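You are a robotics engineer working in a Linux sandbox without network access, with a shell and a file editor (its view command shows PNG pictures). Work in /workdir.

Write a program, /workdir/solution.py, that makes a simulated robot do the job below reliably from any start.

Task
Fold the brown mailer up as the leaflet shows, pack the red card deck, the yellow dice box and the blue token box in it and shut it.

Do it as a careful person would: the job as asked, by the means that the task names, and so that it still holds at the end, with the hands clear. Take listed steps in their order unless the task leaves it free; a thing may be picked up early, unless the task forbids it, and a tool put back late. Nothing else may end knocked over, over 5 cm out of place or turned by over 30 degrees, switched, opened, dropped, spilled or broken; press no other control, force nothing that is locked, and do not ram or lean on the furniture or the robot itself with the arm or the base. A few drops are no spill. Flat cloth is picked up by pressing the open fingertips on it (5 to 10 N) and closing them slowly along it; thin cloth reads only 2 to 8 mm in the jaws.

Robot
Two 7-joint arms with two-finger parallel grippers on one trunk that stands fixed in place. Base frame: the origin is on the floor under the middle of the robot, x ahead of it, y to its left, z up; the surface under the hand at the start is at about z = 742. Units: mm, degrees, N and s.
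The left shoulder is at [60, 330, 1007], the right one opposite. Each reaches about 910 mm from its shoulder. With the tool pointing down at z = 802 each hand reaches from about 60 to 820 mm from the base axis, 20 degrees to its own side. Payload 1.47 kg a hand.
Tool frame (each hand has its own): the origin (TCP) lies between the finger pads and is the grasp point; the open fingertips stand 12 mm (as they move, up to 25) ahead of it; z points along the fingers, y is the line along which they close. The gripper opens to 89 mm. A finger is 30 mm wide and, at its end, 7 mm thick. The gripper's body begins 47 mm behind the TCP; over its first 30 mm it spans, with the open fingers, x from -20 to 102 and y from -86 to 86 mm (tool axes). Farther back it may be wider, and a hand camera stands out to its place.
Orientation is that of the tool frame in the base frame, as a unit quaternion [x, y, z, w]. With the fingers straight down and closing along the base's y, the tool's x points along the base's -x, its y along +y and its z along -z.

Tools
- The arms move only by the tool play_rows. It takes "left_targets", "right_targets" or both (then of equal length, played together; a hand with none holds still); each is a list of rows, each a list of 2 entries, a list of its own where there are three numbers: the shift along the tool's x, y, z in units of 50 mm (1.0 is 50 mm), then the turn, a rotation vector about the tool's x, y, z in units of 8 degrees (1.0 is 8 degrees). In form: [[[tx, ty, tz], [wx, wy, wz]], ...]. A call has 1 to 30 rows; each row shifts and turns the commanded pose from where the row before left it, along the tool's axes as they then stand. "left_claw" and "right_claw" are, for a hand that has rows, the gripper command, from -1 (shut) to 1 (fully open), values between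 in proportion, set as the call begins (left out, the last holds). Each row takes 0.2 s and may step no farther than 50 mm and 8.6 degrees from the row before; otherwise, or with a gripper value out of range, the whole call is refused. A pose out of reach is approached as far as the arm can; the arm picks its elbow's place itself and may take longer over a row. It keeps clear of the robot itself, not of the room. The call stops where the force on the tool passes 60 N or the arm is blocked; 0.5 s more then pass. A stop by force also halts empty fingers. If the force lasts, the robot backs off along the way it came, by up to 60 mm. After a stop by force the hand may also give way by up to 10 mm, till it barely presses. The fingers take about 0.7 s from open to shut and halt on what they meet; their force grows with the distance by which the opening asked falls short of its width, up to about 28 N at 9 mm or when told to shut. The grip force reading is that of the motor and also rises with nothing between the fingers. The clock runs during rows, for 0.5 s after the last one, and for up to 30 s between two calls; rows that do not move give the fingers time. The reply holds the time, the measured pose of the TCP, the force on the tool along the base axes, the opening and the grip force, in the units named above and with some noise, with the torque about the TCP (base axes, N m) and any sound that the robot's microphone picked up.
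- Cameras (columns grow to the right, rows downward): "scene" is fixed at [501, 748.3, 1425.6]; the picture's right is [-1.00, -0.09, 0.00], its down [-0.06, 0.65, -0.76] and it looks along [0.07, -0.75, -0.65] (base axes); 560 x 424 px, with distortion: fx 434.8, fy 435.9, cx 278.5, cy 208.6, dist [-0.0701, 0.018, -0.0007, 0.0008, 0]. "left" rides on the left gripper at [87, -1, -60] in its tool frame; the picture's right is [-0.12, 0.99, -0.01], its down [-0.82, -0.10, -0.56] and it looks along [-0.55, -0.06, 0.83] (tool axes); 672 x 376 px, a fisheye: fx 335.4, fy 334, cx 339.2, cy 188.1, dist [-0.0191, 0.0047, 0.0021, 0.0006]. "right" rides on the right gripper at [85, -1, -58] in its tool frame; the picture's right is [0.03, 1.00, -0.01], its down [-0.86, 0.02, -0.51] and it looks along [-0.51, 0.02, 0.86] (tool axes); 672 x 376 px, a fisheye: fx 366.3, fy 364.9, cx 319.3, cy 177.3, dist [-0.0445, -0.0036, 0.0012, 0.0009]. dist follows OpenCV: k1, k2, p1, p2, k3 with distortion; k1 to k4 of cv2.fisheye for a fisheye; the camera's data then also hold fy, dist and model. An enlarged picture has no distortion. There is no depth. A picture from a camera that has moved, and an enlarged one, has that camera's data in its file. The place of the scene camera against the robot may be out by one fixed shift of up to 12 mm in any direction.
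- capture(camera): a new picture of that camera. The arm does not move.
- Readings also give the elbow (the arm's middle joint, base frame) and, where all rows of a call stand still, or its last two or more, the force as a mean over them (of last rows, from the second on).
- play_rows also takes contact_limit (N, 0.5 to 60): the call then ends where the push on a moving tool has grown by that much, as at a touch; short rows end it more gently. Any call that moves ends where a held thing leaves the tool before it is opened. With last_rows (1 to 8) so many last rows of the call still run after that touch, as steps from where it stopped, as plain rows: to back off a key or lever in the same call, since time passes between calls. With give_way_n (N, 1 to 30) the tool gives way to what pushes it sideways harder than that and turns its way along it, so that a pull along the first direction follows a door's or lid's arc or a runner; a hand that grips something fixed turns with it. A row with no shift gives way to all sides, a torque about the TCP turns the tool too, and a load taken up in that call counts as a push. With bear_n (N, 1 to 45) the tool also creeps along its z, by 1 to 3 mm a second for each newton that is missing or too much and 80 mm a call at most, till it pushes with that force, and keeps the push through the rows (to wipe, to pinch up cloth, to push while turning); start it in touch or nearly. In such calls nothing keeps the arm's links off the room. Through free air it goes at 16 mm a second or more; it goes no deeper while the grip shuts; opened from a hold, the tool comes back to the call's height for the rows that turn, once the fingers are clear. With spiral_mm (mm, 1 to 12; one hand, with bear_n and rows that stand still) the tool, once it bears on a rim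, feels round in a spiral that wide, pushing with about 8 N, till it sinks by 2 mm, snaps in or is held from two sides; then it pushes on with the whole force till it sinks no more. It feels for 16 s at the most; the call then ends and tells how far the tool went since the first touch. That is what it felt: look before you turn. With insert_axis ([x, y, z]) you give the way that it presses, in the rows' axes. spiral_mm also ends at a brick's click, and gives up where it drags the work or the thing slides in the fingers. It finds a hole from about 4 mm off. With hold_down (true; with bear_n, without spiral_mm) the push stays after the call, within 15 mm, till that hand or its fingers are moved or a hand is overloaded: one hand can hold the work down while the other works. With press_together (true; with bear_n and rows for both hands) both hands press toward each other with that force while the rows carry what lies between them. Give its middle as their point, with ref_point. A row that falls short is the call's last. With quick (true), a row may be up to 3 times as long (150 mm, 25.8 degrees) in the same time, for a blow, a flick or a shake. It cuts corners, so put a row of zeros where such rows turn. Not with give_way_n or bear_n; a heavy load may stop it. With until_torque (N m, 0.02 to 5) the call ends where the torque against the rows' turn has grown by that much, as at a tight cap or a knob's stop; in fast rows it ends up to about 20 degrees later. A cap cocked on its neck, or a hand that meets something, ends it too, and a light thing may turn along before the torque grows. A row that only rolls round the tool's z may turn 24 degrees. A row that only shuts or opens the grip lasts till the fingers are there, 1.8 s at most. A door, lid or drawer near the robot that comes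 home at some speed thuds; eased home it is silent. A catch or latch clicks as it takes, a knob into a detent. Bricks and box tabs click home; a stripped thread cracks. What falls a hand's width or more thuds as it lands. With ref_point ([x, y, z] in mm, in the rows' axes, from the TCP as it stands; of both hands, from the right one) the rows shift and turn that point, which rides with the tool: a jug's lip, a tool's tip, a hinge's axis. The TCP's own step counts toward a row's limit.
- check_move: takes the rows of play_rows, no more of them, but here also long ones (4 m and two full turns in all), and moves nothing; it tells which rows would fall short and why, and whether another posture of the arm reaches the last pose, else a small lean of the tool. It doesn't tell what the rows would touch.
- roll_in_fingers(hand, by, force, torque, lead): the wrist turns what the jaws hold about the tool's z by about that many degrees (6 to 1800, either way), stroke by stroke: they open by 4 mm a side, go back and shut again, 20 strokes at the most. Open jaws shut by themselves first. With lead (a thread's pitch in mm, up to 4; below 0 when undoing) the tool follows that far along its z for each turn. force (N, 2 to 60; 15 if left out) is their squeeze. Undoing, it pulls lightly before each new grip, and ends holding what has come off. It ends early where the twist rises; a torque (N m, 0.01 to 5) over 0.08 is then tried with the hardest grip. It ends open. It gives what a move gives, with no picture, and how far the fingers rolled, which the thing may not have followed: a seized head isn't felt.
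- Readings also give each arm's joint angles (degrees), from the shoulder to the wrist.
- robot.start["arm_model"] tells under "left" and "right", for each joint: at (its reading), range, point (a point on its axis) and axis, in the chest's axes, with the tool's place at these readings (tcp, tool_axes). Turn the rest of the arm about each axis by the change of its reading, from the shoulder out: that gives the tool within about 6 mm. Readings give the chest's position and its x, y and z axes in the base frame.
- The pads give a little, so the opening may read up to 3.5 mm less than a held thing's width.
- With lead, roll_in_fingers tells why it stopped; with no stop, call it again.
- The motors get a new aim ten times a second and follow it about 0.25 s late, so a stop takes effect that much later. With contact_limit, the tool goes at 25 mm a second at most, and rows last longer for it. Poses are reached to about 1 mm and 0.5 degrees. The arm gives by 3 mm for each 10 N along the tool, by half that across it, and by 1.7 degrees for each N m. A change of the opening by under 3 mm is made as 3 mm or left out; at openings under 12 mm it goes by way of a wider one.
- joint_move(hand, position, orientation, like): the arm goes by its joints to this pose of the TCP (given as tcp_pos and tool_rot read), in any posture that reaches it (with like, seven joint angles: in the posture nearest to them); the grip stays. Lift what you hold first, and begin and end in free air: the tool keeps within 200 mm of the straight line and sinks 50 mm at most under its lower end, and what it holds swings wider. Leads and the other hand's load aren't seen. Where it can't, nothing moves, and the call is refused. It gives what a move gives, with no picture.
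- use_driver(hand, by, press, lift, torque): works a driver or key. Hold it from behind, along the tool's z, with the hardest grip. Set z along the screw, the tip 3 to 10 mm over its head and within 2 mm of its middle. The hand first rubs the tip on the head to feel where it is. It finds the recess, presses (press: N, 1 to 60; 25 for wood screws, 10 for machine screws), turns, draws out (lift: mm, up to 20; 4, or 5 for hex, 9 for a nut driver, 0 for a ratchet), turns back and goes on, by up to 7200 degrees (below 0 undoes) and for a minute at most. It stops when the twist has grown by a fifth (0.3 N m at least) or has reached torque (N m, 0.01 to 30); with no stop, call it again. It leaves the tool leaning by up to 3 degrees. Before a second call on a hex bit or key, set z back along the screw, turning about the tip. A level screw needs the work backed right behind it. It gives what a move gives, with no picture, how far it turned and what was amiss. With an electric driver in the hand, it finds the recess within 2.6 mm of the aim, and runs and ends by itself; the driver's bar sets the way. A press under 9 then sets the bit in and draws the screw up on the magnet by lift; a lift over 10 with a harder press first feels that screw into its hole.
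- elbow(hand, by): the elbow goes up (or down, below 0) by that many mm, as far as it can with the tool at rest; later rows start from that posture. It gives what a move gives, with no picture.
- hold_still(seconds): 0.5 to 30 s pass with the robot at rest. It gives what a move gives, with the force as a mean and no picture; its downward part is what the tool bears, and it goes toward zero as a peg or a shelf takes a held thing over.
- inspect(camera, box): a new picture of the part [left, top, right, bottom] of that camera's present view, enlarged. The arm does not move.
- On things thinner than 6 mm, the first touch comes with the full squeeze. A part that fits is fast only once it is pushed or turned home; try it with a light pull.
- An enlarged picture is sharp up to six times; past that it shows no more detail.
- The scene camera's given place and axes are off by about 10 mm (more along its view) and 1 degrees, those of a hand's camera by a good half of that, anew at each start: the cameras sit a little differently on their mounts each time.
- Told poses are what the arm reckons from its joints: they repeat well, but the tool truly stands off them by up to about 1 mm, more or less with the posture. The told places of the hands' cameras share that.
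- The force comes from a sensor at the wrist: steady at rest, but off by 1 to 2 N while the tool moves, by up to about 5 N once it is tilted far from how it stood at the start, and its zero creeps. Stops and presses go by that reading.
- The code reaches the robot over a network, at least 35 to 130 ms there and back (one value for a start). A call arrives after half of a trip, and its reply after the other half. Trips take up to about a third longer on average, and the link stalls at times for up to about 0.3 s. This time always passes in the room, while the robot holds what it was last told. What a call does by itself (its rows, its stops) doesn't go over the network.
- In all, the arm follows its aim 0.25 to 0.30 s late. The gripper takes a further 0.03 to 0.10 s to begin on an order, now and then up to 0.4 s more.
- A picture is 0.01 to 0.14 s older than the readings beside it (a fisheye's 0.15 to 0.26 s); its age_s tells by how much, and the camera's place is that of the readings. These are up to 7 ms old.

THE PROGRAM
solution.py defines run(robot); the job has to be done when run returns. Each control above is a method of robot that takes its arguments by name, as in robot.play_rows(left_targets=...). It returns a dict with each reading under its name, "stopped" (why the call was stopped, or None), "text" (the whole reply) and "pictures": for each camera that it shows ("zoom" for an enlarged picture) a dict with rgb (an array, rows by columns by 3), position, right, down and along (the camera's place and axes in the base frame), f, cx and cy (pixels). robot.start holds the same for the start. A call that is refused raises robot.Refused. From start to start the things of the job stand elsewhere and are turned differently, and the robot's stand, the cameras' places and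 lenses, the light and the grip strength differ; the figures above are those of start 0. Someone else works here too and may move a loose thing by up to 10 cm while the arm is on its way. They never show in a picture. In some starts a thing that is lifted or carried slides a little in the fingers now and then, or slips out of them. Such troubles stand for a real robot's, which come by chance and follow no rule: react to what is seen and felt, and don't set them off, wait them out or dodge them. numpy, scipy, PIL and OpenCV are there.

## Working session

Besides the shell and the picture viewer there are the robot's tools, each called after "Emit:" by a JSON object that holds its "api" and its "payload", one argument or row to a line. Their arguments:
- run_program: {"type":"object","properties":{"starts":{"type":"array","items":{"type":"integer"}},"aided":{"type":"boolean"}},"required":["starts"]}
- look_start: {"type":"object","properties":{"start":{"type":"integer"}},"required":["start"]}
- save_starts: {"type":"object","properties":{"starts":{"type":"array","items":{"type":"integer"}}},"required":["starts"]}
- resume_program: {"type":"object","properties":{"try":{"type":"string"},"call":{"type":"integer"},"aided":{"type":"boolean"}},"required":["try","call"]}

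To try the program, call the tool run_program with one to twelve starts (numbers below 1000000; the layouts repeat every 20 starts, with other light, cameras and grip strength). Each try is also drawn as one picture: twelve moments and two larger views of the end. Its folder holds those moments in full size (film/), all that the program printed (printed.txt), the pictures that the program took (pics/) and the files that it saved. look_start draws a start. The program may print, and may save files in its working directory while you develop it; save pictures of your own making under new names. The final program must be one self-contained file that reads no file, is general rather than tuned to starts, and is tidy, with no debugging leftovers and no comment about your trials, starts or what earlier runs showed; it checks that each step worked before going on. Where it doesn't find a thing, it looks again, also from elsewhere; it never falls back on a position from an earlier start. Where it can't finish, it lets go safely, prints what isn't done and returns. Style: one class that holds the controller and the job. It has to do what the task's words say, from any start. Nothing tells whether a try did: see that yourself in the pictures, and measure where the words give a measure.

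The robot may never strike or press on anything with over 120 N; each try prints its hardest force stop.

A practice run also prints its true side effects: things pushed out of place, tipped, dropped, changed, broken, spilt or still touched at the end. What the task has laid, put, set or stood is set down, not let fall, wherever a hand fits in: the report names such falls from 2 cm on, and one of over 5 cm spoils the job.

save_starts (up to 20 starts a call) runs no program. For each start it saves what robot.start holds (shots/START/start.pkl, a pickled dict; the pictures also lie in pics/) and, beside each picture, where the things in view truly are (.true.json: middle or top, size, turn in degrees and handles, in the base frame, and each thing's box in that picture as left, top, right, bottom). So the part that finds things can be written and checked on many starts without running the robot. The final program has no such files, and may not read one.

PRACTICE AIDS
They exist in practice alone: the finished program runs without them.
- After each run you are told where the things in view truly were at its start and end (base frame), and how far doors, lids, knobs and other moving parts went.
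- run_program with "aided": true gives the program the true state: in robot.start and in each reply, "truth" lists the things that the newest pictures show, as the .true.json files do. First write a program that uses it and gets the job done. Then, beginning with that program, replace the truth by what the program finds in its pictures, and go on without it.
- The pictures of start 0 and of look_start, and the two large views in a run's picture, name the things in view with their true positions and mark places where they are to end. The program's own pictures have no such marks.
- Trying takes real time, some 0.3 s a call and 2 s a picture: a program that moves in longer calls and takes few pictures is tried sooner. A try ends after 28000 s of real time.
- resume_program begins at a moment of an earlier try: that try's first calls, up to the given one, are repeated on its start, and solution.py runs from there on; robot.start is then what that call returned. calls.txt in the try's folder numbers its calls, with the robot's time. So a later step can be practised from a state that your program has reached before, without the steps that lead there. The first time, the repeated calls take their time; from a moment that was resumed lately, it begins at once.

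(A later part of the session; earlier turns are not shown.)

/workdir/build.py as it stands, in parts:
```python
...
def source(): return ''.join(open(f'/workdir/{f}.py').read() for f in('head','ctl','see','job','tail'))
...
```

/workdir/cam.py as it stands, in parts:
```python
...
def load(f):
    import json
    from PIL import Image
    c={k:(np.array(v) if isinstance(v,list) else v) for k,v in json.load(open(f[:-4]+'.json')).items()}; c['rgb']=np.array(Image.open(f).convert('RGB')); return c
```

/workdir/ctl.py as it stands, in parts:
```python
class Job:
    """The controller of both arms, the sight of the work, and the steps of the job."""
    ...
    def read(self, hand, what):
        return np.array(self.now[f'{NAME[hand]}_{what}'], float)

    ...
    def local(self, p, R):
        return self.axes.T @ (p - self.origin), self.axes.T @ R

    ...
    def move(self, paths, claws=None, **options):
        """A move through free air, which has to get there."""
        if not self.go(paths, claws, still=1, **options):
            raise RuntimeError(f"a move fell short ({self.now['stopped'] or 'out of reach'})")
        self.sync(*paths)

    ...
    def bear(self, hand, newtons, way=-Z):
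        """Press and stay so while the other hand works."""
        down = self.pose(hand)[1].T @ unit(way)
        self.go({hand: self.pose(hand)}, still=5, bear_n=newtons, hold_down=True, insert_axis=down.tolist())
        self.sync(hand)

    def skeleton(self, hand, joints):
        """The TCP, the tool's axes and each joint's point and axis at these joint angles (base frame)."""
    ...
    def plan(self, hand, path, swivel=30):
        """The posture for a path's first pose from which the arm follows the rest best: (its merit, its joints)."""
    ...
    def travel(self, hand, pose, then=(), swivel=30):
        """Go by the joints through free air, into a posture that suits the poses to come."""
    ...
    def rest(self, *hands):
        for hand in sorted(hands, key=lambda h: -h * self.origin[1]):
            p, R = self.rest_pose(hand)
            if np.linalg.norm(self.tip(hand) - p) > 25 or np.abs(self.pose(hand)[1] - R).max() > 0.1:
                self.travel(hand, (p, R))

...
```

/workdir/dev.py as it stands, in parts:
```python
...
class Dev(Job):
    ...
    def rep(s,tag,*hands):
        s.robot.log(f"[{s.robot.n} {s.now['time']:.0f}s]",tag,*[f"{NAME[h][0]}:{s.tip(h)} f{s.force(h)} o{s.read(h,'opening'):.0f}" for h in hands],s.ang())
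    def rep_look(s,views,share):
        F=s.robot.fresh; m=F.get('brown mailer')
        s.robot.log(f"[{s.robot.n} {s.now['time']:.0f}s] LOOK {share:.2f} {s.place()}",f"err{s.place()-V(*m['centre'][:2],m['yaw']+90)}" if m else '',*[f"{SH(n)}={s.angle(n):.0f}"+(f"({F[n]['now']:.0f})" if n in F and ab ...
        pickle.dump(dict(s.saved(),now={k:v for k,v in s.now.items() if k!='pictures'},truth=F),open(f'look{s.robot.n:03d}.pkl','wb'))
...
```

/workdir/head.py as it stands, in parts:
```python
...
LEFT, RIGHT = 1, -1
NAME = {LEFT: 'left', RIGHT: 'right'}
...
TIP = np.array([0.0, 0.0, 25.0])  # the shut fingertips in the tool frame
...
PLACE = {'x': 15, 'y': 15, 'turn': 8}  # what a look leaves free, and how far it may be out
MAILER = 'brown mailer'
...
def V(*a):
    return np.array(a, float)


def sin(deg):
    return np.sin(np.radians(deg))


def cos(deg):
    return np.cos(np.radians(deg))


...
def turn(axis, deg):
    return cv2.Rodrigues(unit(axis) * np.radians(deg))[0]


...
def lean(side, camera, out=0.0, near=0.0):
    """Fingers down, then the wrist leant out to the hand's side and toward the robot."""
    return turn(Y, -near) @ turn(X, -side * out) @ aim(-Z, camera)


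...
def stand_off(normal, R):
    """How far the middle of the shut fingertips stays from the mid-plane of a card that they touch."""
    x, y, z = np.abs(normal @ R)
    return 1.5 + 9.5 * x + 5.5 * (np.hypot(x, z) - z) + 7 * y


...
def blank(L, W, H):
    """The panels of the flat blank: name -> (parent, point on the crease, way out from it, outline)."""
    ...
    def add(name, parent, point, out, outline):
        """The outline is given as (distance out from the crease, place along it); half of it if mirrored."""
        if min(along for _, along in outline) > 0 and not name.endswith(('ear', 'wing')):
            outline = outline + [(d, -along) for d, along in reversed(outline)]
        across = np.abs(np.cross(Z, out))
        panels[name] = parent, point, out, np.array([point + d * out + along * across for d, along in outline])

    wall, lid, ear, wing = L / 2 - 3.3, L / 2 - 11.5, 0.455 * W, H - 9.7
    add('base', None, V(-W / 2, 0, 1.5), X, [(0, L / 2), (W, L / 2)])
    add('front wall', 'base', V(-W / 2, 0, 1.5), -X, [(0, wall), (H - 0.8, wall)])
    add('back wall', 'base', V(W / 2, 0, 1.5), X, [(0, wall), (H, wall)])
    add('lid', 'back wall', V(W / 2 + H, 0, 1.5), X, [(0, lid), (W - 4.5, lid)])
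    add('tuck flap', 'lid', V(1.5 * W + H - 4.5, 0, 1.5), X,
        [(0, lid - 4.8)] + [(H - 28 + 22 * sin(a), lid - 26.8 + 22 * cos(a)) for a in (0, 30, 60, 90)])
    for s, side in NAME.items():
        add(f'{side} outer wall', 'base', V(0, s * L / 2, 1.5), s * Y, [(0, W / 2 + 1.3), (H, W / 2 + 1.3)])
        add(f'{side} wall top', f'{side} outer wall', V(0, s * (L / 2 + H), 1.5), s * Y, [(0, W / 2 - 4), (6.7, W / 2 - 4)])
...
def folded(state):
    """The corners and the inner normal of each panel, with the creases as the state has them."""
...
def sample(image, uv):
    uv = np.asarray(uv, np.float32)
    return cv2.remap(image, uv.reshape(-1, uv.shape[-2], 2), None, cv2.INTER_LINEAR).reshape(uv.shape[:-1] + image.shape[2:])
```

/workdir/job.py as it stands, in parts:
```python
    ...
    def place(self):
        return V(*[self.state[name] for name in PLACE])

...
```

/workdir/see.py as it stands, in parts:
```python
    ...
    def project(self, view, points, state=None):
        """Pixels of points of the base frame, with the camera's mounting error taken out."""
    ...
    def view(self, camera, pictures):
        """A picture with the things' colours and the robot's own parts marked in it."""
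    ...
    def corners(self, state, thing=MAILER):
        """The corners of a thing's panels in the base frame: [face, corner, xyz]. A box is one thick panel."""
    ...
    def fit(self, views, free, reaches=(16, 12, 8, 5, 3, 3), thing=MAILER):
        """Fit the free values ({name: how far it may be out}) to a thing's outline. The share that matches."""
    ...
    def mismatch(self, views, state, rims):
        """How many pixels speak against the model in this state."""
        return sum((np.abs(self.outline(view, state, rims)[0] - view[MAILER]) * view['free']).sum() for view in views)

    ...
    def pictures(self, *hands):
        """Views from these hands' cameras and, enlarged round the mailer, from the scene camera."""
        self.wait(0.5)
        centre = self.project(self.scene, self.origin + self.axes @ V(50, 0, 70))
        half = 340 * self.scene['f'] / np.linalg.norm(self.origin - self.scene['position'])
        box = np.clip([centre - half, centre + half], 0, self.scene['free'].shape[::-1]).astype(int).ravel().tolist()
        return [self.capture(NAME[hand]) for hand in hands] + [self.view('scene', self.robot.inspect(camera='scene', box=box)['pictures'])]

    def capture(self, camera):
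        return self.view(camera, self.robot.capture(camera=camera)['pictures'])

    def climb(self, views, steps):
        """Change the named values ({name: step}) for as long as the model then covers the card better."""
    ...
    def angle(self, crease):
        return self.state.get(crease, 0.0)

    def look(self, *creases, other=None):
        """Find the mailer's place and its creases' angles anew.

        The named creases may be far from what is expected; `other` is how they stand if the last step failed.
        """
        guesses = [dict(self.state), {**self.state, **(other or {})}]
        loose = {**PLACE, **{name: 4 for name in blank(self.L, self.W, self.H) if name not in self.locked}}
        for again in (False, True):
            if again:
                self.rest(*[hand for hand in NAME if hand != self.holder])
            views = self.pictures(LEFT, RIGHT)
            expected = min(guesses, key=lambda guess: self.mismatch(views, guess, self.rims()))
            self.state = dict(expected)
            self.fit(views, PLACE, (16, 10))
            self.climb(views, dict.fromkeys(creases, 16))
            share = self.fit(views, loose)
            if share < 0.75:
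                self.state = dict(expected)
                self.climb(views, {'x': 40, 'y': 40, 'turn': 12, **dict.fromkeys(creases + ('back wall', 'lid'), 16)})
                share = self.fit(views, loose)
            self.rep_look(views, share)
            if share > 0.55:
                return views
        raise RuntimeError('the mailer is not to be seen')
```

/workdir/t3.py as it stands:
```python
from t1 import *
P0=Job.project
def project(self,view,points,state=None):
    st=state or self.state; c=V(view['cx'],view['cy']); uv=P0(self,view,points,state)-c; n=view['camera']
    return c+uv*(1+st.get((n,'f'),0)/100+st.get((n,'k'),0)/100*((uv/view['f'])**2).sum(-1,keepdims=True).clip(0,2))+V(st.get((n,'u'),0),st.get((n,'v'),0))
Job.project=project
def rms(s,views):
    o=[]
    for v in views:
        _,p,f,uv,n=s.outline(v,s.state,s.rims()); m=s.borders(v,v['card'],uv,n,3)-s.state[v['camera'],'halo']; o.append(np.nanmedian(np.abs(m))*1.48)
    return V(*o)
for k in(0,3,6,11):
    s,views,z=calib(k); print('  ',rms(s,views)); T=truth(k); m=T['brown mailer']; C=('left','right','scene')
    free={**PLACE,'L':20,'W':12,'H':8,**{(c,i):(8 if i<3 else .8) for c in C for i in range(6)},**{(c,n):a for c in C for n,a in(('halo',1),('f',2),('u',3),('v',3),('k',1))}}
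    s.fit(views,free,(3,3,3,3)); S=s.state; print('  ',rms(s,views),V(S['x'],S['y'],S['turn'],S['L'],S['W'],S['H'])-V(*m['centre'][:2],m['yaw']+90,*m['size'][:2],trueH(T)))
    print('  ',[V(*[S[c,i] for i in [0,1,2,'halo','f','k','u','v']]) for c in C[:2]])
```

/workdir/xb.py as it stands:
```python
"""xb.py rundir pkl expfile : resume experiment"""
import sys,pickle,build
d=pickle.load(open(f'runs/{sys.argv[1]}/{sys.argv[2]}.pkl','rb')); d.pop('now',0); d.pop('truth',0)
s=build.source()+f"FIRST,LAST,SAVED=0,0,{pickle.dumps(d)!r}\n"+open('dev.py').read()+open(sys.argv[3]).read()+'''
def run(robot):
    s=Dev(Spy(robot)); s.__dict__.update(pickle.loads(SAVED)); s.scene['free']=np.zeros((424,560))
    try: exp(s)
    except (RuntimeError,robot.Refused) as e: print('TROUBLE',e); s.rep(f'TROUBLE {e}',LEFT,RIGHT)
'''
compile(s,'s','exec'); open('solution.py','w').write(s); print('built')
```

View /workdir/m.png

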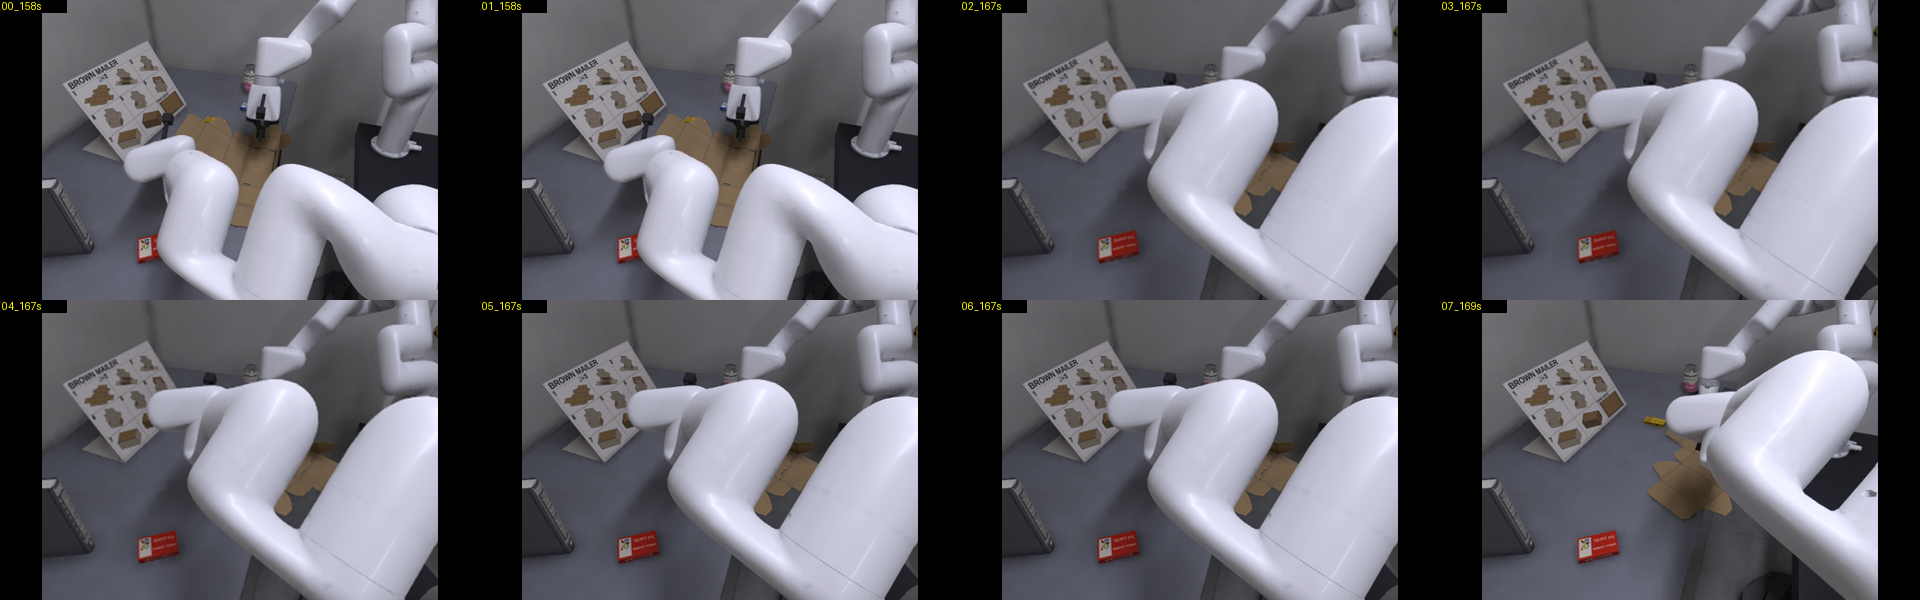

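```bash
cd /workdir && cat mock.py | head -120; cat > t9.py <<'EOF'
import pickle,build,sys
exec(build.source())
np.set_printoptions(precision=0,suppress=True,linewidth=200)
for run,lk in (('047_start1','look112'),('047_start17','look212'),('047_start17','look258'),('047_start3','look155')):
    d=pickle.load(open(f'runs/{run}/{lk}.pkl','rb'))
    s=Job.__new__(Job); s.__dict__.update(d)
    R=lean(RIGHT,X,out=15)
    path=[(V(15,-(s.L/2+2*s.H-25),z+1.5+stand_off(Z,R)),R) for z in (120,3)]
    like=np.array(s.plan(RIGHT,path)[1]); j=s.read(RIGHT,'joint angles')
    print(run,j,like)
    for f in np.linspace(0,1,9):
        tcp,Q=s.skeleton(RIGHT,j+f*(like-j))[:2]
        print('  ',s.local(tcp+Q@TIP,Q)[0],end='')
    print()
EOF
python3 t9.py
```

```text
"""Kinematic mock over the layouts: python3 mock.py "range(20)" [threshold scale]"""
import pickle,sys,inspect,build
from kin import Arm
from t1 import truth,trueH
exec(build.source())
np.set_printoptions(precision=0,suppress=True,linewidth=200)
EDG=pickle.load(open('edges.pkl','rb')); C,B=130,270
DIS={0:[(525,-495,C),(675,-525,B)],1:[(816,370,B),(675,-615,C)],2:[(750,600,C),(660,-540,B)],3:[(945,240,B),(540,-750,B),(411,-677,C)],4:[(810,-470,B),(714,-470,B),(457,-413,C)],5:[(750,660,B),(585,-510,B)],6:[(990,120,C),(570,-760,B)],7:[(615,615,B)],8:[(675,-650,B),(585,-660,B),(397,-588,B)],9:[(576,480,C),(810,-510,B)],10:[(900,-700,C)],11:[(816,486,C),(825,-534,C),(615,-600,B),(516,-600,B)],12:[(600,570,B),(675,-591,C)],13:[(1000,-400,C)],14:[(720,630,B),(750,-570,B)],15:[(840,444,B)],16:[(690,-690,B),(465,-744,B)],17:[(604,-327,C)],18:[(870,-444,C)],19:[(684,294,C),(810,195,C)]}
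def seg(a,b,r0,r1,d=30): return span((*a,r0),(*b,r1),d)
def gap(A,B): return (np.linalg.norm(A[:,None,:3]-B[None,:,:3],axis=2)-A[:,None,3]-B[None,:,3]).min()
GB={}
def swivel(h,P):
    u=unit(P[4]-P[1]); up=unit(Z-u*u[2]); e=P[3]-P[1]
    return np.degrees(np.arctan2(e@np.cross(up,u)*(1 if h=='left' else -1),e@up))
def card_gap(job,S):
    P=(S[:,:3]-job.origin)@job.axes; best=(1e3,'')
    for name,(c,n) in folded(job.state).items():
        if c[:,2].max()<8: continue
        e=np.roll(c,-1,0)-c; d=P[:,None]-c; t=((d*e).sum(2)/(e*e).sum(1)).clip(0,1); edge=np.linalg.norm(d-t[...,None]*e,axis=2).min(1)
        w=(d*np.cross(n,e)).sum(2); ins=(w>=0).all(1)|(w<=0).all(1); g=np.where(ins,np.abs(d[:,0]@n),edge)-S[:,3]-1.5; best=min(best,(g.min(),f'{name} r{S[g.argmin(),3]:.0f}'))
    return best
class Mock:
    class Refused(Exception): pass
    def __init__(s,k):
        st=pickle.load(open(f'shots/{k}/start.pkl','rb')); s.k=k; s.A={h:Arm(st['arm_model'][h]) for h in('left','right')}
        s.q={h:a.q0.copy() for h,a in s.A.items()}; s.g={h:89. for h in s.A}; s.t=0; s.log={}; s.cmd={h:a.fk(a.q0)[:2] for h,a in s.A.items()}; s.start=dict(s.reply(),arm_model=st['arm_model']); s.S={}
    def reply(s):
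        r={'stopped':None,'text':'','time':s.t,'chest position':[0,0,1007]}
        for h,(p,R) in s.cmd.items(): r.update({h+'_tcp_pos':p,h+'_tool_rot':Rot.from_matrix(R).as_quat(),h+'_contact_force':np.random.randn(3)*9,h+'_opening':s.g[h]+3,h+'_joint angles':s.q[h],h+'_elbow':s.A[h].fk(s.q[h])[2][3]})
        return r
    def spheres(s,h):
        p,R,P,A=s.A[h].fk(s.q[h]); g=round(s.g[h]); G=GB.setdefault(g,gripper_balls(g)) if g not in GB else GB[g]; G=np.hstack([G[:,:3]@R.T+p,G[:,3:]])
        k=P[4]+A[4]*240*np.sign((P[3]-P[4])@A[4])
        return np.vstack([G,seg(P[3],k,55,45),seg(k,P[4],42,45),seg(P[4],P[6]-R[:,2]*((P[6]-P[4])@R[:,2]),50,45)]),P
    def check(s,err,kind):
        j=s.job; f=sys._getframe(2); names=[]
        while f.f_code.co_name in('call','go','move','travel','rest','grip','bear','elbow','approach'): names.append(f.f_code.co_name); f=f.f_back
        where=(s.step,f.f_lineno-OFF,f.f_code.co_name+'.'+names[-1])
        def note(key,v,info=''): s.log[where+(key,)]=min(s.log.get(where+(key,),(1e3,'')),(round(float(v)),info))
        for h in s.A:
            if h in err or h not in s.S: s.S[h]=s.spheres(h)
        big=lambda a:a[a[:,3]>4.9]
        note('arms',gap(big(s.S['left'][0]),big(s.S['right'][0]))-15)
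        for h in err:
            q=s.q[h]; a,P=s.S[h]; c=h[0].upper(); m=np.minimum(q-s.A[h].lim[:,0],s.A[h].lim[:,1]-q)
            note(c+'err',3-err[h]*300); note(c+'lim',m.min()-6,f'J{m.argmin()+1}')
            note(c+'body',min((np.hypot(np.maximum(a[:,0]-162,0),np.maximum(np.abs(a[:,2]-725)-15,0))-a[:,3]).min(),gap(np.vstack([big(a[:-20]),a[-5:]]),np.vstack([seg(P[0]-[0,0,260],P[0],60,60),seg(P[0],P[2],55,50)])))-20)
            note(c+'tab',(a[a[:,3]>8.5,2]-a[a[:,3]>8.5,3]).min()-j.table-8)
            note(c+'wall',min((a[:,1]-a[:,3]).min(),P[2][1]-48)-min(-605,j.home[1]-600)-25)
            note(c+'dis',min((np.hypot(np.maximum(np.hypot(a[:,0]-x,a[:,1]-y)-50,0),np.maximum(a[:,2]-j.table-z,0))-a[:,3]).min() for x,y,z in DIS[s.k])-20)
            p_,_,_,A_=s.A[h].fk(q)
            if kind=='rows': note(c+'sing',150*np.linalg.svd(np.vstack([np.cross(A_,p_-P).T/300,A_.T]),compute_uv=False)[-1]-12,f'{q}')
            if kind=='joint': g=card_gap(j,a); note(c+'card',g[0]-20,g[1])
            elif 'move' in names and j.holder!={'L':1,'R':-1}[c]: g=card_gap(j,a[a[:,3]>5.5]); note(c+'card',g[0]-3,g[1])
    def play_rows(s,**k):
        hs=[h for h in s.A if h+'_targets' in k]
        for h in hs:
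            if h+'_claw' in k: s.g[h]=(k[h+'_claw']+1)*44.5
        for i in range(len(k[hs[0]+'_targets'])):
            err={}
            for h in hs:
                t,w=map(np.array,k[h+'_targets'][i]); p,R=s.cmd[h]
                assert np.linalg.norm(t)<=1.0001 and np.linalg.norm(w)*8<=8.6,(t,w)
                s.cmd[h]=(p+R@t*50,R@Rot.from_rotvec(w*8,degrees=True).as_matrix())
                if np.abs([t,w]).max()>1e-4: s.q[h],err[h]=s.A[h].ik(s.q[h],*s.cmd[h])
            s.t+=.2
            if err: s.check(err,'rows')
        s.t+=.6; return s.reply()
    def joint_move(s,hand,position,orientation,like):
        s.cmd[hand]=(V(*position),Rot.from_quat(orientation).as_matrix()); q,e=s.A[hand].ik(like,*s.cmd[hand],n=60); s.t+=1+np.abs(q-s.q[hand]).max()/40
        for s.q[hand] in np.linspace(s.q[hand],q,9)[1:]: s.check({hand:e},'joint')
        return s.reply()
    def elbow(s,hand,by):
        a=s.A[hand]; z0=a.fk(s.q[hand])[2][3][2]
        for i in range(200):
            p,R,P,A=a.fk(s.q[hand]); d=z0+by-P[3][2]
            if abs(d)<3: break
            n=np.linalg.svd(np.vstack([np.cross(A,p-P).T/300,A.T]))[2][-1]; dz=a.fk(s.q[hand]+n)[2][3][2]-P[3][2]
            s.q[hand],e=a.ik(s.q[hand]+n*np.sign(dz*d)*1.5,*s.cmd[hand])
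        s.t+=2; return s.reply()
    def hold_still(s,seconds): s.t+=seconds; return s.reply()
OFF=sum(len(open(f+'.py').readlines()) for f in('head','ctl','see'))
class M(Job):
    def survey(s):
        T=truth(s.robot.k); m=T[MAILER]; s.state.update(x=m['centre'][0],y=m['centre'][1],turn=m['yaw']+90,table=m['centre'][2]-1.5,L=m['size'][0],W=m['size'][1],H=trueH(T)); s.home=s.origin; s.edge=EDG[s.robot.k]; s.slid=[]
        for n in ITEMS: s.state.update({(n,i):v for i,v in zip([*PLACE,'floor',*'LWH'],[*T[n]['centre'][:2],T[n]['yaw'],0,*T[n]['size']])})
        s.go({h:s.pose(h) for h in NAME},dict.fromkeys(NAME,0)); s.rest(1,-1)
    def look(s,*a,**k): s.robot.t+=2
    def find_items(s): s.robot.t+=3
    def rep(s,*a): pass
    rep_items=capture=pictures=rep
    def fit(s,*a): return 0
    def still_there(s,*a): return True
    def slide(s,name,spot):
        s.slid.append(f"{name[:3]}{V(s.state[name,'x'],s.state[name,'y'])}>{spot[:2]}@{s.robot.step}"); Job.slide(s,name,spot); s.state[name,'x'],s.state[name,'y']=spot[:2]
def one(k):
    r=Mock(k); s=r.job=M(r)
    for i,(what,step) in enumerate(s.steps()):
        r.step=' '.join(what.split()[2:4])
        if i<=LAST:
            try: step()
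            except RuntimeError as e: print(k,what,e)
    return k,r.log,r.t,s.slid
if __name__=='__main__':
    from multiprocessing import Pool
    LAST=int(sys.argv[2]) if len(sys.argv)>2 else 99; out={}
    for k,log,t,slid in Pool(2).map(one,eval(sys.argv[1])):
        if len(sys.argv)>3: print(k,round(t),*slid)
        for w,v in log.items():
            if v[0]<0: out.setdefault(w[1:],[]).append((v[0],k,v[1]))
    for w in sorted(out):
        v=sorted(out[w]); ks=list(dict.fromkeys(k for _,k,_ in v)); print(*w,v[0][0],v[0][2],f'n={len(ks)}',ks[:6])
047_start1 [-48.  23.  69. 131.  -2.  36. -78.] [-81.  29.  82. 126. -18.  53.   5.]
   [  9. -24.  91.]   [ 13. -46.  95.]   [ 16. -69.  98.]   [ 19. -92. 102.]   [  20. -116.  106.]   [  21. -141.  110.]   [  20. -166.  115.]   [  18. -193.  120.]   [  15. -219.  125.]
047_start17 [  2.  45.  46.  92. -17.  46. -57.] [-26.  36.  56. 102. -18.  54.  20.]
   [ 10. -27.  87.]   [ 15. -53.  93.]   [ 19. -78.  99.]   [  21. -103.  104.]   [  23. -129.  109.]   [  23. -154.  113.]   [  21. -179.  117.]   [  19. -203.  121.]   [  15. -228.  125.]
047_start17 [  5.  44.  42.  92. -13.  45. -60.] [-23.  38.  53.  99. -18.  55.  18.]
   [  6. -31.  86.]   [ 11. -55.  91.]   [ 15. -80.  96.]   [  17. -105.  101.]   [  19. -129.  106.]   [  20. -154.  111.]   [  19. -179.  116.]   [  18. -203.  120.]   [  15. -228.  125.]
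047_start3 [-62.  23.  73. 131.  -3.  42. -87.] [-85.  29.  80. 122. -17.  57.  -3.]
   [ 12. -24.  87.]   [ 16. -44.  92.]   [ 19. -66.  96.]   [ 21. -88. 101.]   [  22. -110.  105.]   [  22. -134.  110.]   [  21. -158.  115.]   [  19. -183.  120.]   [  15. -208.  125.]
```

```bash
cd /workdir && cat > x1.py <<'EOF'
def exp(s):
    R=lean(RIGHT, X, out=15)
    path = [(V(15, -(s.L / 2 + 2 * s.H - 25), z + 1.5 + stand_off(Z, R)), R) for z in (120, s.H + 20,70,45, 20, 10, 3)]
    s.travel(RIGHT, path[0], path[-1:]); s.rep('travelled',LEFT,RIGHT); print(s.now['text'][:900])
    s.robot.capture(camera='left')
    for p in path[1:]:
        s.move({RIGHT:p}); s.rep('down',RIGHT)
EOF
python3 xb.py 047_start1 look112 x1.py
```

```text
built
```

Emit:
{"api": "resume_program", "payload": {
  "try": "047_start1",
  "call": 112,
  "aided": true
}}

```text
start 1: the program ran to its end; ended at 166 s after 8 calls; force stops 0; side effects: order flap is still touched; picture: runs/050_start1/film.png
truly, at the start (base frame, mm): brown mailer middle [529.0, -87.0, 732.0], turned -93.0 degrees; red card deck middle [639.0, 283.0, 739.0], turned 34.0 degrees; brown mailer inside top [533.0, -88.0, 733.0], turned -93.0 degrees; yellow dice box middle [715.0, -290.0, 738.0], turned -2.0 degrees; blue token box middle [616.0, -442.0, 738.0], turned -3.0 degrees; brown mailer left front ear middle [446.0, 36.0, 732.0], turned to -0.0 degrees (shut 90.0, open 0.0); brown mailer right inner wall middle [517.0, -300.0, 732.0], turned to 0.0 degrees (shut 90.0, open 0.0); brown mailer front wall middle [439.0, -82.0, 732.0], turned to -0.0 degrees (shut 90.0, open 0.0); brown mailer left outer wall middle [536.0, 46.0, 732.0], turned to -0.0 degrees (shut 90.0, open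 0.0); brown mailer left wall top middle [539.0, 86.0, 732.0], turned to 0.0 degrees (shut 90.0, open 0.0); brown mailer right wall top middle [519.0, -261.0, 732.0], turned to 0.0 degrees (shut 90.0, open 0.0); brown mailer left inner wall middle [541.0, 125.0, 732.0], turned to 0.0 degrees (shut 90.0, open 0.0); brown mailer right front ear middle [433.0, -200.0, 732.0], turned to -0.0 degrees (shut 90.0, open 0.0); brown mailer right outer wall middle [521.0, -221.0, 732.0], turned to -0.0 degrees (shut 90.0, open 0.0); brown mailer left back ear middle [625.0, 26.0, 732.0], turned to 0.0 degrees (shut 90.0, open 0.0); brown mailer right back ear middle [612.0, -210.0, 732.0], turned to 0.0 degrees (shut 90.0, open 0.0)
truly, at the end (base frame, mm): brown mailer middle [472.0, -95.0, 732.0], turned -84.0 degrees; red card deck middle [639.0, 283.0, 739.0], turned 34.0 degrees; brown mailer inside top [476.0, -95.0, 733.0], turned -84.0 degrees; yellow dice box middle [715.0, -290.0, 738.0], turned -2.0 degrees; blue token box middle [616.0, -442.0, 738.0], turned -3.0 degrees; brown mailer right inner wall middle [494.0, -307.0, 733.0], turned to 1.1 degrees (shut 90.0, open 0.0); brown mailer right wall top middle [490.0, -268.0, 732.0], turned to 1.1 degrees (shut 90.0, open 0.0); brown mailer tuck flap middle [706.0, -71.0, 840.0], turned to 1.7 degrees (shut 90.0, open 0.0); brown mailer right outer wall middle [486.0, -228.0, 732.0], turned to 0.0 degrees (shut 90.0, open 0.0); brown mailer left lid wing middle [622.0, 34.0, 796.0], turned to 1.2 degrees (shut 90.0, open 0.0); brown mailer right back ear middle [569.0, -204.0, 749.0], turned to 0.0 degrees (shut 90.0, open 0.0); brown mailer lid middle [634.0, -78.0, 795.0], turned to 1.8 degrees (shut 90.0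, open 0.0); brown mailer right front ear middle [415.0, -213.0, 768.0], turned to -43.4 degrees (shut 90.0, open 0.0); brown mailer right lid wing middle [645.0, -191.0, 796.0], turned to 1.2 degrees (shut 90.0, open 0.0); brown mailer left back ear middle [544.0, 31.0, 749.0], turned to 0.1 degrees (shut 90.0, open 0.0); brown mailer back wall middle [558.0, -86.0, 750.0], turned to 29.5 degrees (shut 90.0, open 0.0)
truly, parts that move: brown mailer left front ear turns from 90 (shut) to 0 (open) degrees: -0 at the start, -43.4 to -0 on the way, -43.4 at the end; brown mailer right inner wall turns from 90 (shut) to 0 (open) degrees: 0 at the start, 0 to 1.2 on the way, 1.1 at the end; brown mailer front wall turns from 90 (shut) to 0 (open) degrees: -0 at the start, -0 to 93.5 on the way, 93.5 at the end; brown mailer left outer wall turns from 90 (shut) to 0 (open) degrees: -0 at the start, -0 to -0 on the way, -0 at the end; brown mailer left wall top turns from 90 (shut) to 0 (open) degrees: 0 at the start, 0 to 0 on the way, 0 at the end; brown mailer right wall top turns from 90 (shut) to 0 (open) degrees: 0 at the start, 0 to 1.1 on the way, 1.1 at the end; brown mailer left inner wall turns from 90 (shut) to 0 (open) degrees: 0 at the start, 0 to 0 on the way, 0 at the end; brown mailer right front ear turns from 90 (shut) to 0 (open) degrees: -0 at the start, -43.4 to -0 on the way, -43.4 at the end
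time: 160.1
left_tcp_pos: [713.1, 20.2, 833.4]
left_tool_rot: [0.687, -0.534, 0.388, 0.303]
left_contact_force: [0.7, -0.3, -1.5]
left_wrist_torque: [-0.13, 0.01, -0.06]
left_opening: 0.0
left_grip_force: 15.6
left_joint angles: [-22.9, 64.5, 55.1, 88.7, 22.3, 22.9, -95.2]
left_elbow: [332.1, 398.0, 1105.9]
right_tcp_pos: [512.9, -316.9, 878.8]
right_tool_rot: [0.99, 0.053, -0.008, -0.131]
right_contact_force: [-0.7, -0.3, -0.5]
right_wrist_torque: [0.09, -0.08, -0.03]
right_opening: 0.0
right_grip_force: 15.7
right_joint angles: [-80.9, 27.7, 81.0, 126.1, -15.6, 52.3, 3.3]
right_elbow: [134.1, -463.0, 1263.0]
chest position: [-0.0, 0.0, 1007.1]
chest axes: [[1.0, -0.0001, 0.0], [0.0001, 1.0, 0.0], [0.0, 0.0, 1.0]]
```

```bash
cd /workdir && cat runs/050_start1/log.txt
```

```text
[1 160s] travelled l:[253.6  66.2  90.2] f[ 0.7 -0.4 -1.5] o0 r:[  14.9 -219.3  124.3] f[-0.7 -0.2 -0.5] o0 BW=30 L=2 RFE=-43 TF=2 M=[ 0.5 -0.   1.6] -0 t0
[3 161s] down r:[  14.5 -219.1   98.6] f[-0.9 -0.7 -0.6] o0 BW=30 L=2 RFE=-43 TF=2 M=[ 0.5 -0.   1.6] -0 t0
[4 162s] down r:[  15.5 -219.    74. ] f[-0.4 -0.5 -0.4] o0 BW=30 L=2 RFE=-43 TF=2 M=[-0.5  0.1  1.6] -0 t0
[5 163s] down r:[  14.6 -219.    50.4] f[-0.5 -0.3 -0.2] o0 BW=30 L=2 RFE=-43 TF=2 M=[-0.5  0.1  1.6] -0 t0
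[6 164s] down r:[  16.1 -220.1   24.8] f[-1.2 -0.5 -0.3] o0 BW=30 L=2 RFE=-43 TF=2 M=[-0.6 -0.9  1.6] -0 t0
[7 165s] down r:[  14.4 -219.4   15.3] f[-0.6 -0.4 -0.5] o0 BW=30 L=2 RFE=-43 TF=2 M=[-1.6 -0.8  1.6] -0 t0
[8 166s] down r:[  14.8 -218.4    7.4] f[-0.9 -1.  -0.5] o0 BW=30 L=2 RFE=-43 TF=2 M=[-1.6 -0.8  1.6] -0 t0
```

```bash
cd /workdir && cat > x1.py <<'EOF'
def exp(s):
    R=lean(RIGHT, X, out=15)
    path = [(V(15, -(s.L / 2 + 2 * s.H - 25), z + 1.5 + stand_off(Z, R)), R) for z in (120, s.H + 20, 20, 10, 3)]
    s.travel(RIGHT, path[0], path[-1:]); s.rep('travelled',LEFT,RIGHT)
    s.move({RIGHT:path[1:3]},{RIGHT:0}); s.rep('down',RIGHT)
    s.move({RIGHT:path[3:]},{RIGHT:0}); s.rep('down',RIGHT)
    s.bear(RIGHT,22); s.rep('bear',RIGHT)
EOF
python3 xb.py 047_start1 look112 x1.py
```

```text
built
```

Emit:
{"api": "resume_program", "payload": {
  "try": "047_start1",
  "call": 112,
  "aided": true
}}

```text
start 1: the program ran to its end; ended at 165 s after 4 calls; force stops 0; side effects: order flap is still touched; order right inner is still touched; picture: runs/051_start1/film.png
truly, at the start (base frame, mm): brown mailer middle [529.0, -87.0, 732.0], turned -93.0 degrees; red card deck middle [639.0, 283.0, 739.0], turned 34.0 degrees; brown mailer inside top [533.0, -88.0, 733.0], turned -93.0 degrees; yellow dice box middle [715.0, -290.0, 738.0], turned -2.0 degrees; blue token box middle [616.0, -442.0, 738.0], turned -3.0 degrees; brown mailer left front ear middle [446.0, 36.0, 732.0], turned to -0.0 degrees (shut 90.0, open 0.0); brown mailer right inner wall middle [517.0, -300.0, 732.0], turned to 0.0 degrees (shut 90.0, open 0.0); brown mailer front wall middle [439.0, -82.0, 732.0], turned to -0.0 degrees (shut 90.0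, open 0.0); brown mailer left outer wall middle [536.0, 46.0, 732.0], turned to -0.0 degrees (shut 90.0, open 0.0); brown mailer left wall top middle [539.0, 86.0, 732.0], turned to 0.0 degrees (shut 90.0, open 0.0); brown mailer right wall top middle [519.0, -261.0, 732.0], turned to 0.0 degrees (shut 90.0, open 0.0); brown mailer left inner wall middle [541.0, 125.0, 732.0], turned to 0.0 degrees (shut 90.0, open 0.0); brown mailer right front ear middle [433.0, -200.0, 732.0], turned to -0.0 degrees (shut 90.0, open 0.0); brown mailer right outer wall middle [521.0, -221.0, 732.0], turned to -0.0 degrees (shut 90.0, open 0.0); brown mailer left back ear middle [625.0, 26.0, 732.0], turned to 0.0 degrees (shut 90.0, open 0.0); brown mailer right back ear middle [612.0, -210.0, 732.0], turned to 0.0 degrees (shut 90.0, open 0.0)
truly, at the end (base frame, mm): brown mailer middle [473.0, -95.0, 732.0], turned -84.0 degrees; red card deck middle [639.0, 283.0, 739.0], turned 34.0 degrees; brown mailer inside top [477.0, -94.0, 733.0], turned -84.0 degrees; yellow dice box middle [715.0, -290.0, 738.0], turned -2.0 degrees; blue token box middle [616.0, -442.0, 738.0], turned -3.0 degrees; brown mailer right inner wall middle [495.0, -307.0, 732.0], turned to 0.1 degrees (shut 90.0, open 0.0); brown mailer right wall top middle [491.0, -268.0, 732.0], turned to -0.1 degrees (shut 90.0, open 0.0); brown mailer tuck flap middle [706.0, -70.0, 842.0], turned to 1.7 degrees (shut 90.0, open 0.0); brown mailer right outer wall middle [487.0, -228.0, 732.0], turned to -0.0 degrees (shut 90.0, open 0.0); brown mailer left lid wing middle [622.0, 35.0, 796.0], turned to 1.2 degrees (shut 90.0, open 0.0); brown mailer right back ear middle [570.0, -203.0, 749.0], turned to 0.0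 degrees (shut 90.0, open 0.0); brown mailer lid middle [635.0, -78.0, 796.0], turned to 1.8 degrees (shut 90.0, open 0.0); brown mailer right front ear middle [416.0, -213.0, 768.0], turned to -43.4 degrees (shut 90.0, open 0.0); brown mailer right lid wing middle [646.0, -190.0, 796.0], turned to 1.2 degrees (shut 90.0, open 0.0); brown mailer left back ear middle [545.0, 32.0, 749.0], turned to 0.1 degrees (shut 90.0, open 0.0); brown mailer back wall middle [559.0, -86.0, 750.0], turned to 29.8 degrees (shut 90.0, open 0.0)
truly, parts that move: brown mailer left front ear turns from 90 (shut) to 0 (open) degrees: -0 at the start, -43.4 to -0 on the way, -43.4 at the end; brown mailer right inner wall turns from 90 (shut) to 0 (open) degrees: 0 at the start, 0 to 1.2 on the way, 0.1 at the end; brown mailer front wall turns from 90 (shut) to 0 (open) degrees: -0 at the start, -0 to 93.5 on the way, 93.5 at the end; brown mailer left outer wall turns from 90 (shut) to 0 (open) degrees: -0 at the start, -0 to -0 on the way, -0 at the end; brown mailer left wall top turns from 90 (shut) to 0 (open) degrees: 0 at the start, 0 to 0 on the way, 0 at the end; brown mailer right wall top turns from 90 (shut) to 0 (open) degrees: 0 at the start, -0.1 to 1.1 on the way, -0.1 at the end; brown mailer left inner wall turns from 90 (shut) to 0 (open) degrees: 0 at the start, 0 to 0 on the way, 0 at the end; brown mailer right front ear turns from 90 (shut) to 0 (open) degrees: -0 at the start, -43.4 to -0 on the way, -43.4 at the end
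```

```bash
cd /workdir && cat runs/051_start1/log.txt
```

```text
[1 160s] travelled l:[253.6  66.2  90.2] f[ 0.7 -0.4 -1.5] o0 r:[  14.9 -219.3  124.3] f[-0.7 -0.2 -0.5] o0 BW=30 L=2 RFE=-43 TF=2 M=[ 0.5 -0.   1.6] -0 t0
[2 162s] down r:[  14.9 -219.2   25.4] f[-0.5 -0.8 -0.3] o0 BW=30 L=2 RFE=-43 TF=2 M=[-0.5  0.1  1.6] -0 t0
[3 163s] down r:[  15.6 -219.2    7.7] f[-0.9 -0.5 -0.3] o0 BW=30 L=2 RFE=-43 TF=2 M=[-0.6 -0.9  1.6] -0 t0
[4 164s] bear r:[  15.3 -219.1    2.1] f[-7.9 -1.1 17.3] o0 BW=30 L=2 RFE=-43 TF=2 M=[-0.6 -0.9  1.6] -0 t0
```

```bash
cd /workdir && ls *.py; grep -l "look" t*.py; ls runs/047_start1/pics | tr '\n' ' ' | sed 's/[0-9]*_[a-z]*.json //g'; echo; grep -n -E "capture|inspect" runs/047_start1/calls.txt | awk '{printf "%s ", $1}'; cat runs/047_start1/pics/136_zoom.json; nproc
```

```text
build.py
cam.py
ctl.py
dev.py
ed.py
head.py
job.py
kin.py
mech.py
mock.py
mont.py
see.py
snap.py
solution.py
sw.py
t1.py
t2.py
t3.py
t4.py
t9.py
tail.py
tr.py
x1.py
xb.py
t9.py
000_left.png 000_right.png 000_scene.png 006_left.png 007_right.png 008_zoom.png 012_left.png 016_left.png 021_right.png 025_right.png 034_right.png 035_zoom.png 039_left.png 040_right.png 041_zoom.png 042_scene.png 045_left.png 046_right.png 047_zoom.png 058_left.png 059_right.png 060_zoom.png 064_left.png 065_right.png 066_zoom.png 077_left.png 078_right.png 079_zoom.png 099_left.png 100_right.png 101_zoom.png 104_left.png 105_right.png 106_zoom.png 107_scene.png 115_left.png 116_right.png 117_zoom.png 133_left.png 134_right.png 135_zoom.png 154_left.png 155_right.png 156_zoom.png 160_left.png 161_right.png 162_zoom.png 165_left.png 166_right.png 167_zoom.png 168_scene.png 179_left.png 180_right.png 181_zoom.png 184_left.png 185_right.png 186_zoom.png 188_left.png 189_right.png 190_zoom.png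 
5:5 6:6 7:7 10:10 13:13 17:17 20:20 27:27 28:28 31:31 32:32 33:33 34:34 37:37 38:38 39:39 48:48 49:49 50:50 53:53 54:54 55:55 64:64 65:65 66:66 81:81 82:82 83:83 85:85 86:86 87:87 88:88 95:95 96:96 97:97 110:110 111:111 112:112 127:127 128:128 129:129 133:133 134:134 135:135 137:137 138:138 139:139 140:140 150:150 151:151 152:152 155:155 156:156 157:157 159:159 160:160 161:161 2cat: runs/047_start1/pics/136_zoom.json: No such file or directory
```

```bash
cd /workdir && mv cam.py mech.py sw.py t2.py t3.py t9.py old/ 2>/dev/null; grep -n "import" t1.py t4.py kin.py | head; cat runs/047_start1/pics/135_zoom.json runs/047_start1/pics/134_right.json; cat > e.py <<'EOF'
from ed import put,rep
rep("""    add('base', None, V(-W / 2, 0, 1.5), X, [(0, L / 2), (W, L / 2)])""",
    """    add('base', None, V(W / 2, 0, 1.5), -X, [(0, L / 2), (W, L / 2)])  # it rocks up when the lid outweighs it""",'head.py')
s=open('see.py').read()
s=s[:s.index('    def look(self')]+'''    def scan(self, views):
        """Try every place and turn near the expected one, and take that at which the model lies wholly on card."""
        weights, owners = self.rims()[:2]
        rim = weights @ self.corners(self.state).mean(0) - self.origin
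        points = (0.7 * rim + 0.3 * np.array([rim[owners == k].mean(0) for k in owners]))[::5]
        shifts = np.array([(x, y, 0) for x in range(-135, 136, 15) for y in range(-135, 136, 15)])
        against = [cv2.blur(view['free'] * (0.75 - view[MAILER]), (9, 9)) for view in views]
        found = []
        for a in range(-96, 97, 8):
            trials = points @ turn(Z, a).T + self.origin + shifts[:, None]
            cost = sum(sample(layer, self.project(view, trials)).sum(1) for view, layer in zip(views, against))
            found.append((cost.min(), *(self.place() + shifts[cost.argmin()] + a * Z)))
        self.state.update(zip(PLACE, min(found)[1:]))

    def locate(self, views, creases=(), other=None):
        """Fit the mailer's place and its creases' angles to the views. The share of its outline that matches.

        The named creases may be far from what is expected; `other` is how they stand if the last step failed.
        """
        def refine(guess, anywhere=False):
            self.state = dict(guess)
            if anywhere:
                self.scan(views)
                self.climb(views, {'x': 15, 'y': 15, 'turn': 6})
            self.fit(views, PLACE, (16, 10))
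            self.climb(views, dict.fromkeys(creases + ('back wall',) * anywhere, 16))
            share = self.fit(views, {**PLACE, **{name: 4 for name in folded(guess) if name not in self.locked}})
            return self.mismatch(views, self.state, rims), share, self.state

        rims, guesses = self.rims(), [self.state] + ([{**self.state, **other}] if other else [])
        found = [refine(min(guesses, key=lambda guess: self.mismatch(views, guess, rims)))]
        if found[0][1] < 0.8:
            if 5 < guesses[-1].get('back wall', 0) < 45:
                guesses += [{**guesses[-1], 'back wall': 24, 'lid': 0, 'base': rock} for rock in (0, 24)]
            found += [refine(guess, True) for guess in guesses]
        _, share, self.state = min(found, key=lambda fit: fit[0])
        self.rep_look(views, share)
        return share

    def look(self, *creases, other=None):
        """Find the mailer anew, if need be with the hands out of the way."""
        expected = self.state
        for _ in range(2):
            views = self.pictures(LEFT, RIGHT)
            if self.locate(views, creases, other) > 0.6:
                return views
            self.state = expected
            self.rest(*[hand for hand in NAME if hand != self.holder])
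        raise RuntimeError('the mailer is not to be seen')

    def moved(self):
        """Whether the mailer has left the place that the hands were sent to."""
        before = self.state
        if self.locate(self.pictures(LEFT, RIGHT)) < 0.5:
            self.state = before
            return True
        return any(abs(self.state[name] - before[name]) > slack for name, slack in PLACE.items())

'''
open('see.py','w').write(s)
EOF
python3 e.py; cat > ld.py <<'EOF'
import pickle,glob,json,build,time,sys
from PIL import Image
exec(build.source())
np.set_printoptions(precision=1,suppress=True,linewidth=200)
SH=lambda n:''.join(w[0] for w in n.split()).upper()
def pic(f):
    d=json.load(open(f[:-3]+'json')); d={k:np.array(v) if isinstance(v,list) else v for k,v in d.items()}; d['rgb']=np.array(Image.open(f).convert('RGB')); return d
def load(run,n,off=0,state_from=None):
    d=pickle.load(open(f'runs/{run}/look{n:03d}.pkl','rb')); s=Job.__new__(Job); s.__dict__.update(d); s.rep_look=lambda *a:0
    if state_from: s.state=pickle.load(open(f'runs/{run}/look{state_from:03d}.pkl','rb'))['state']
    calls=[int(l.split()[0]) for l in open(f'runs/{run}/calls.txt') if 'capture' in l or 'inspect' in l]
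    fs=[f for f in sorted(glob.glob(f'runs/{run}/pics/*.png')) if '/000_' not in f]; m=dict(zip(calls[::-1],fs[::-1])); views=[]
    for c in range(n+off-2,n+off+1):
        kind=m[c].split('_')[-1][:-4]; views.append(s.view('scene' if kind=='zoom' else kind,{kind:pic(m[c])}))
    return s,views
def show(s,share):
    F=s.truth; m=F.get('brown mailer')
    print(f"{share:.2f} {s.place()}",f"err{s.place()-V(*m['centre'][:2],m['yaw']+90)} t{m['tilt']}" if m else '',*[f"{SH(n)}={s.angle(n):.0f}"+(f"({F[n]['now']:.0f})" if n in F else '') for n in blank(1,1,1) if n in F and abs(F[n]['now']-s.angle(n))>4 or n=='base' and s.angle(n)])
EOF
cat > t9.py <<'EOF'
from ld import *
for run,n,f in (('047_start1',129,112),('047_start1',135,112),('047_start17',229,212)):
    s,v=load(run,n,0,f); t=time.time(); show(s,s.locate(v)); print(time.time()-t)
    s,v=load(run,n,0,f); s.state['back wall']=86; show(s,s.locate(v,('back wall','lid'),{'back wall':30}))
rng=np.random.default_rng(0)
for run in ('047_start3','047_start17'):
  for f in sorted(glob.glob(f'runs/{run}/look*.pkl'))[1::3]:
    s,v=load(run,int(f[-7:-4])); a=rng.uniform(0,360); s.state['x']+=95*cos(a); s.state['y']+=95*sin(a); s.state['turn']+=rng.uniform(-70,70); print(f[-7:-4],end=' '); show(s,s.locate(v))
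EOF
OMP_NUM_THREADS=1 python3 t9.py
```

```text
t1.py:1:import pickle,sys,time,glob
t1.py:2:from tr import truth
t4.py:1:from t1 import *
kin.py:1:import numpy as np, pickle
kin.py:2:from scipy.spatial.transform import Rotation as Rot
{"position": [330.6, 604.0, 1368.4], "right": [-0.9444, -0.3287, 0.0], "down": [-0.2066, 0.5937, -0.7777], "along": [0.2556, -0.7345, -0.6286], "f": 587.3, "cx": 265.0, "cy": 216.9, "age_s": 0.047}{"position": [481.4, -63.6, 932.2], "right": [0.9867, 0.1621, 0.0112], "down": [0.1593, -0.9782, 0.1327], "along": [0.0324, -0.1291, -0.9911], "f": 339.6, "cx": 336.9, "cy": 190.6, "fy": 338.3, "dist": [-0.0345, 0.0089, 0.0007, 0.0001], "model": "fisheye", "age_s": 0.243}1.00 [ 402.9 -165.4   64.4] err[-2.1 -4.4  0.4] t24 B=24
3.9798173904418945
1.00 [ 402.9 -165.4   64.4] err[-2.1 -4.4  0.4] t24 B=24
0.99 [ 402.9 -165.5   64.4] err[-2.1 -4.5  0.4] t24 B=24
3.76214337348938
0.99 [ 402.9 -165.5   64.4] err[-2.1 -4.5  0.4] t24 B=24
0.81 [439.3  92.2  35.1] err[0.3 0.2 0.1] t6 FW=98(94)
3.5713305473327637
0.81 [439.3  92.2  35.1] err[0.3 0.2 0.1] t6 FW=98(94)
033 0.98 [ 552.7 -157.7  -10.4] err[-0.3  0.3 -0.4] t0
075 0.97 [ 552.7 -157.7  -10.3] err[-0.3  0.3 -0.3] t0
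098 0.99 [ 522.8 -161.1   -6.3] err[-0.2 -0.1 -0.3] t0
130 0.98 [ 523.8 -156.1   -9.9] err[ 0.8 -0.1  0.1] t0
172 0.98 [ 476.1 -165.6    7.5] err[ 0.1  0.4 -0.5] t0
205 0.98 [545.6 -49.8  -0.1] err[ 0.6  0.2 -0.1] t0
247 0.94 [ 520.7 -199.8   -0.2] err[ 0.7  0.2 -0.2] t0
287 0.94 [545.9 -30.8  -0. ] err[ 0.9  0.2 -0. ] t0 RBE=93(88)
333 0.91 [544.7 -69.1   0. ] err[0.7 0.9 0. ] t0
364 1.00 [545.  -69.1   0.2] err[ 1.  -0.1  0.2] t0
425 0.95 [546.  -29.5  -0.1] err[ 0.   0.5 -0.1] t0
456 0.99 [ 521.1 -201.2   -0.2] err[ 0.1 -0.2 -0.2] t0
493 1.00 [544.6 -71.6   0.8] err[ 0.6  0.4 -0.2] t0 TF=86(91)
033 0.99 [566.5 239.1   0. ] err[0.5 0.1 0. ] t0
075 0.99 [566.5 239.    0. ] err[0.5 0.  0. ] t0
109 0.98 [566.1 239.1   0.1] err[0.1 0.1 0.1] t0
138 0.99 [548.5 143.7   8.9] err[ 0.5  0.7 -0.1] t0
173 0.99 [552.7 146.9   7.5] err[ 0.7 -0.1 -0.5] t0
212 0.96 [513.  135.7  12.8] err[ 0.   0.7 -0.2] t0
243 0.85 [519.8 139.1  14.4] err[ 2.8 -0.9  0.4] t6 FW=91(84) BW=-2(7) RWT=5(-0)
284 0.96 [572.5  69.4   0. ] err[0.5 0.4 0. ] t0
317 0.95 [544.4 200.2  -0.2] err[ 1.4  0.2 -0.2] t0
387 0.98 [544.  200.6  -0.6] err[ 1.  -0.4 -0.6] t0
439 0.91 [549.1 199.1   1.5] err[ 2.1  1.1 -0.5] t1 RIW=47(90) RLW=9(80)
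```

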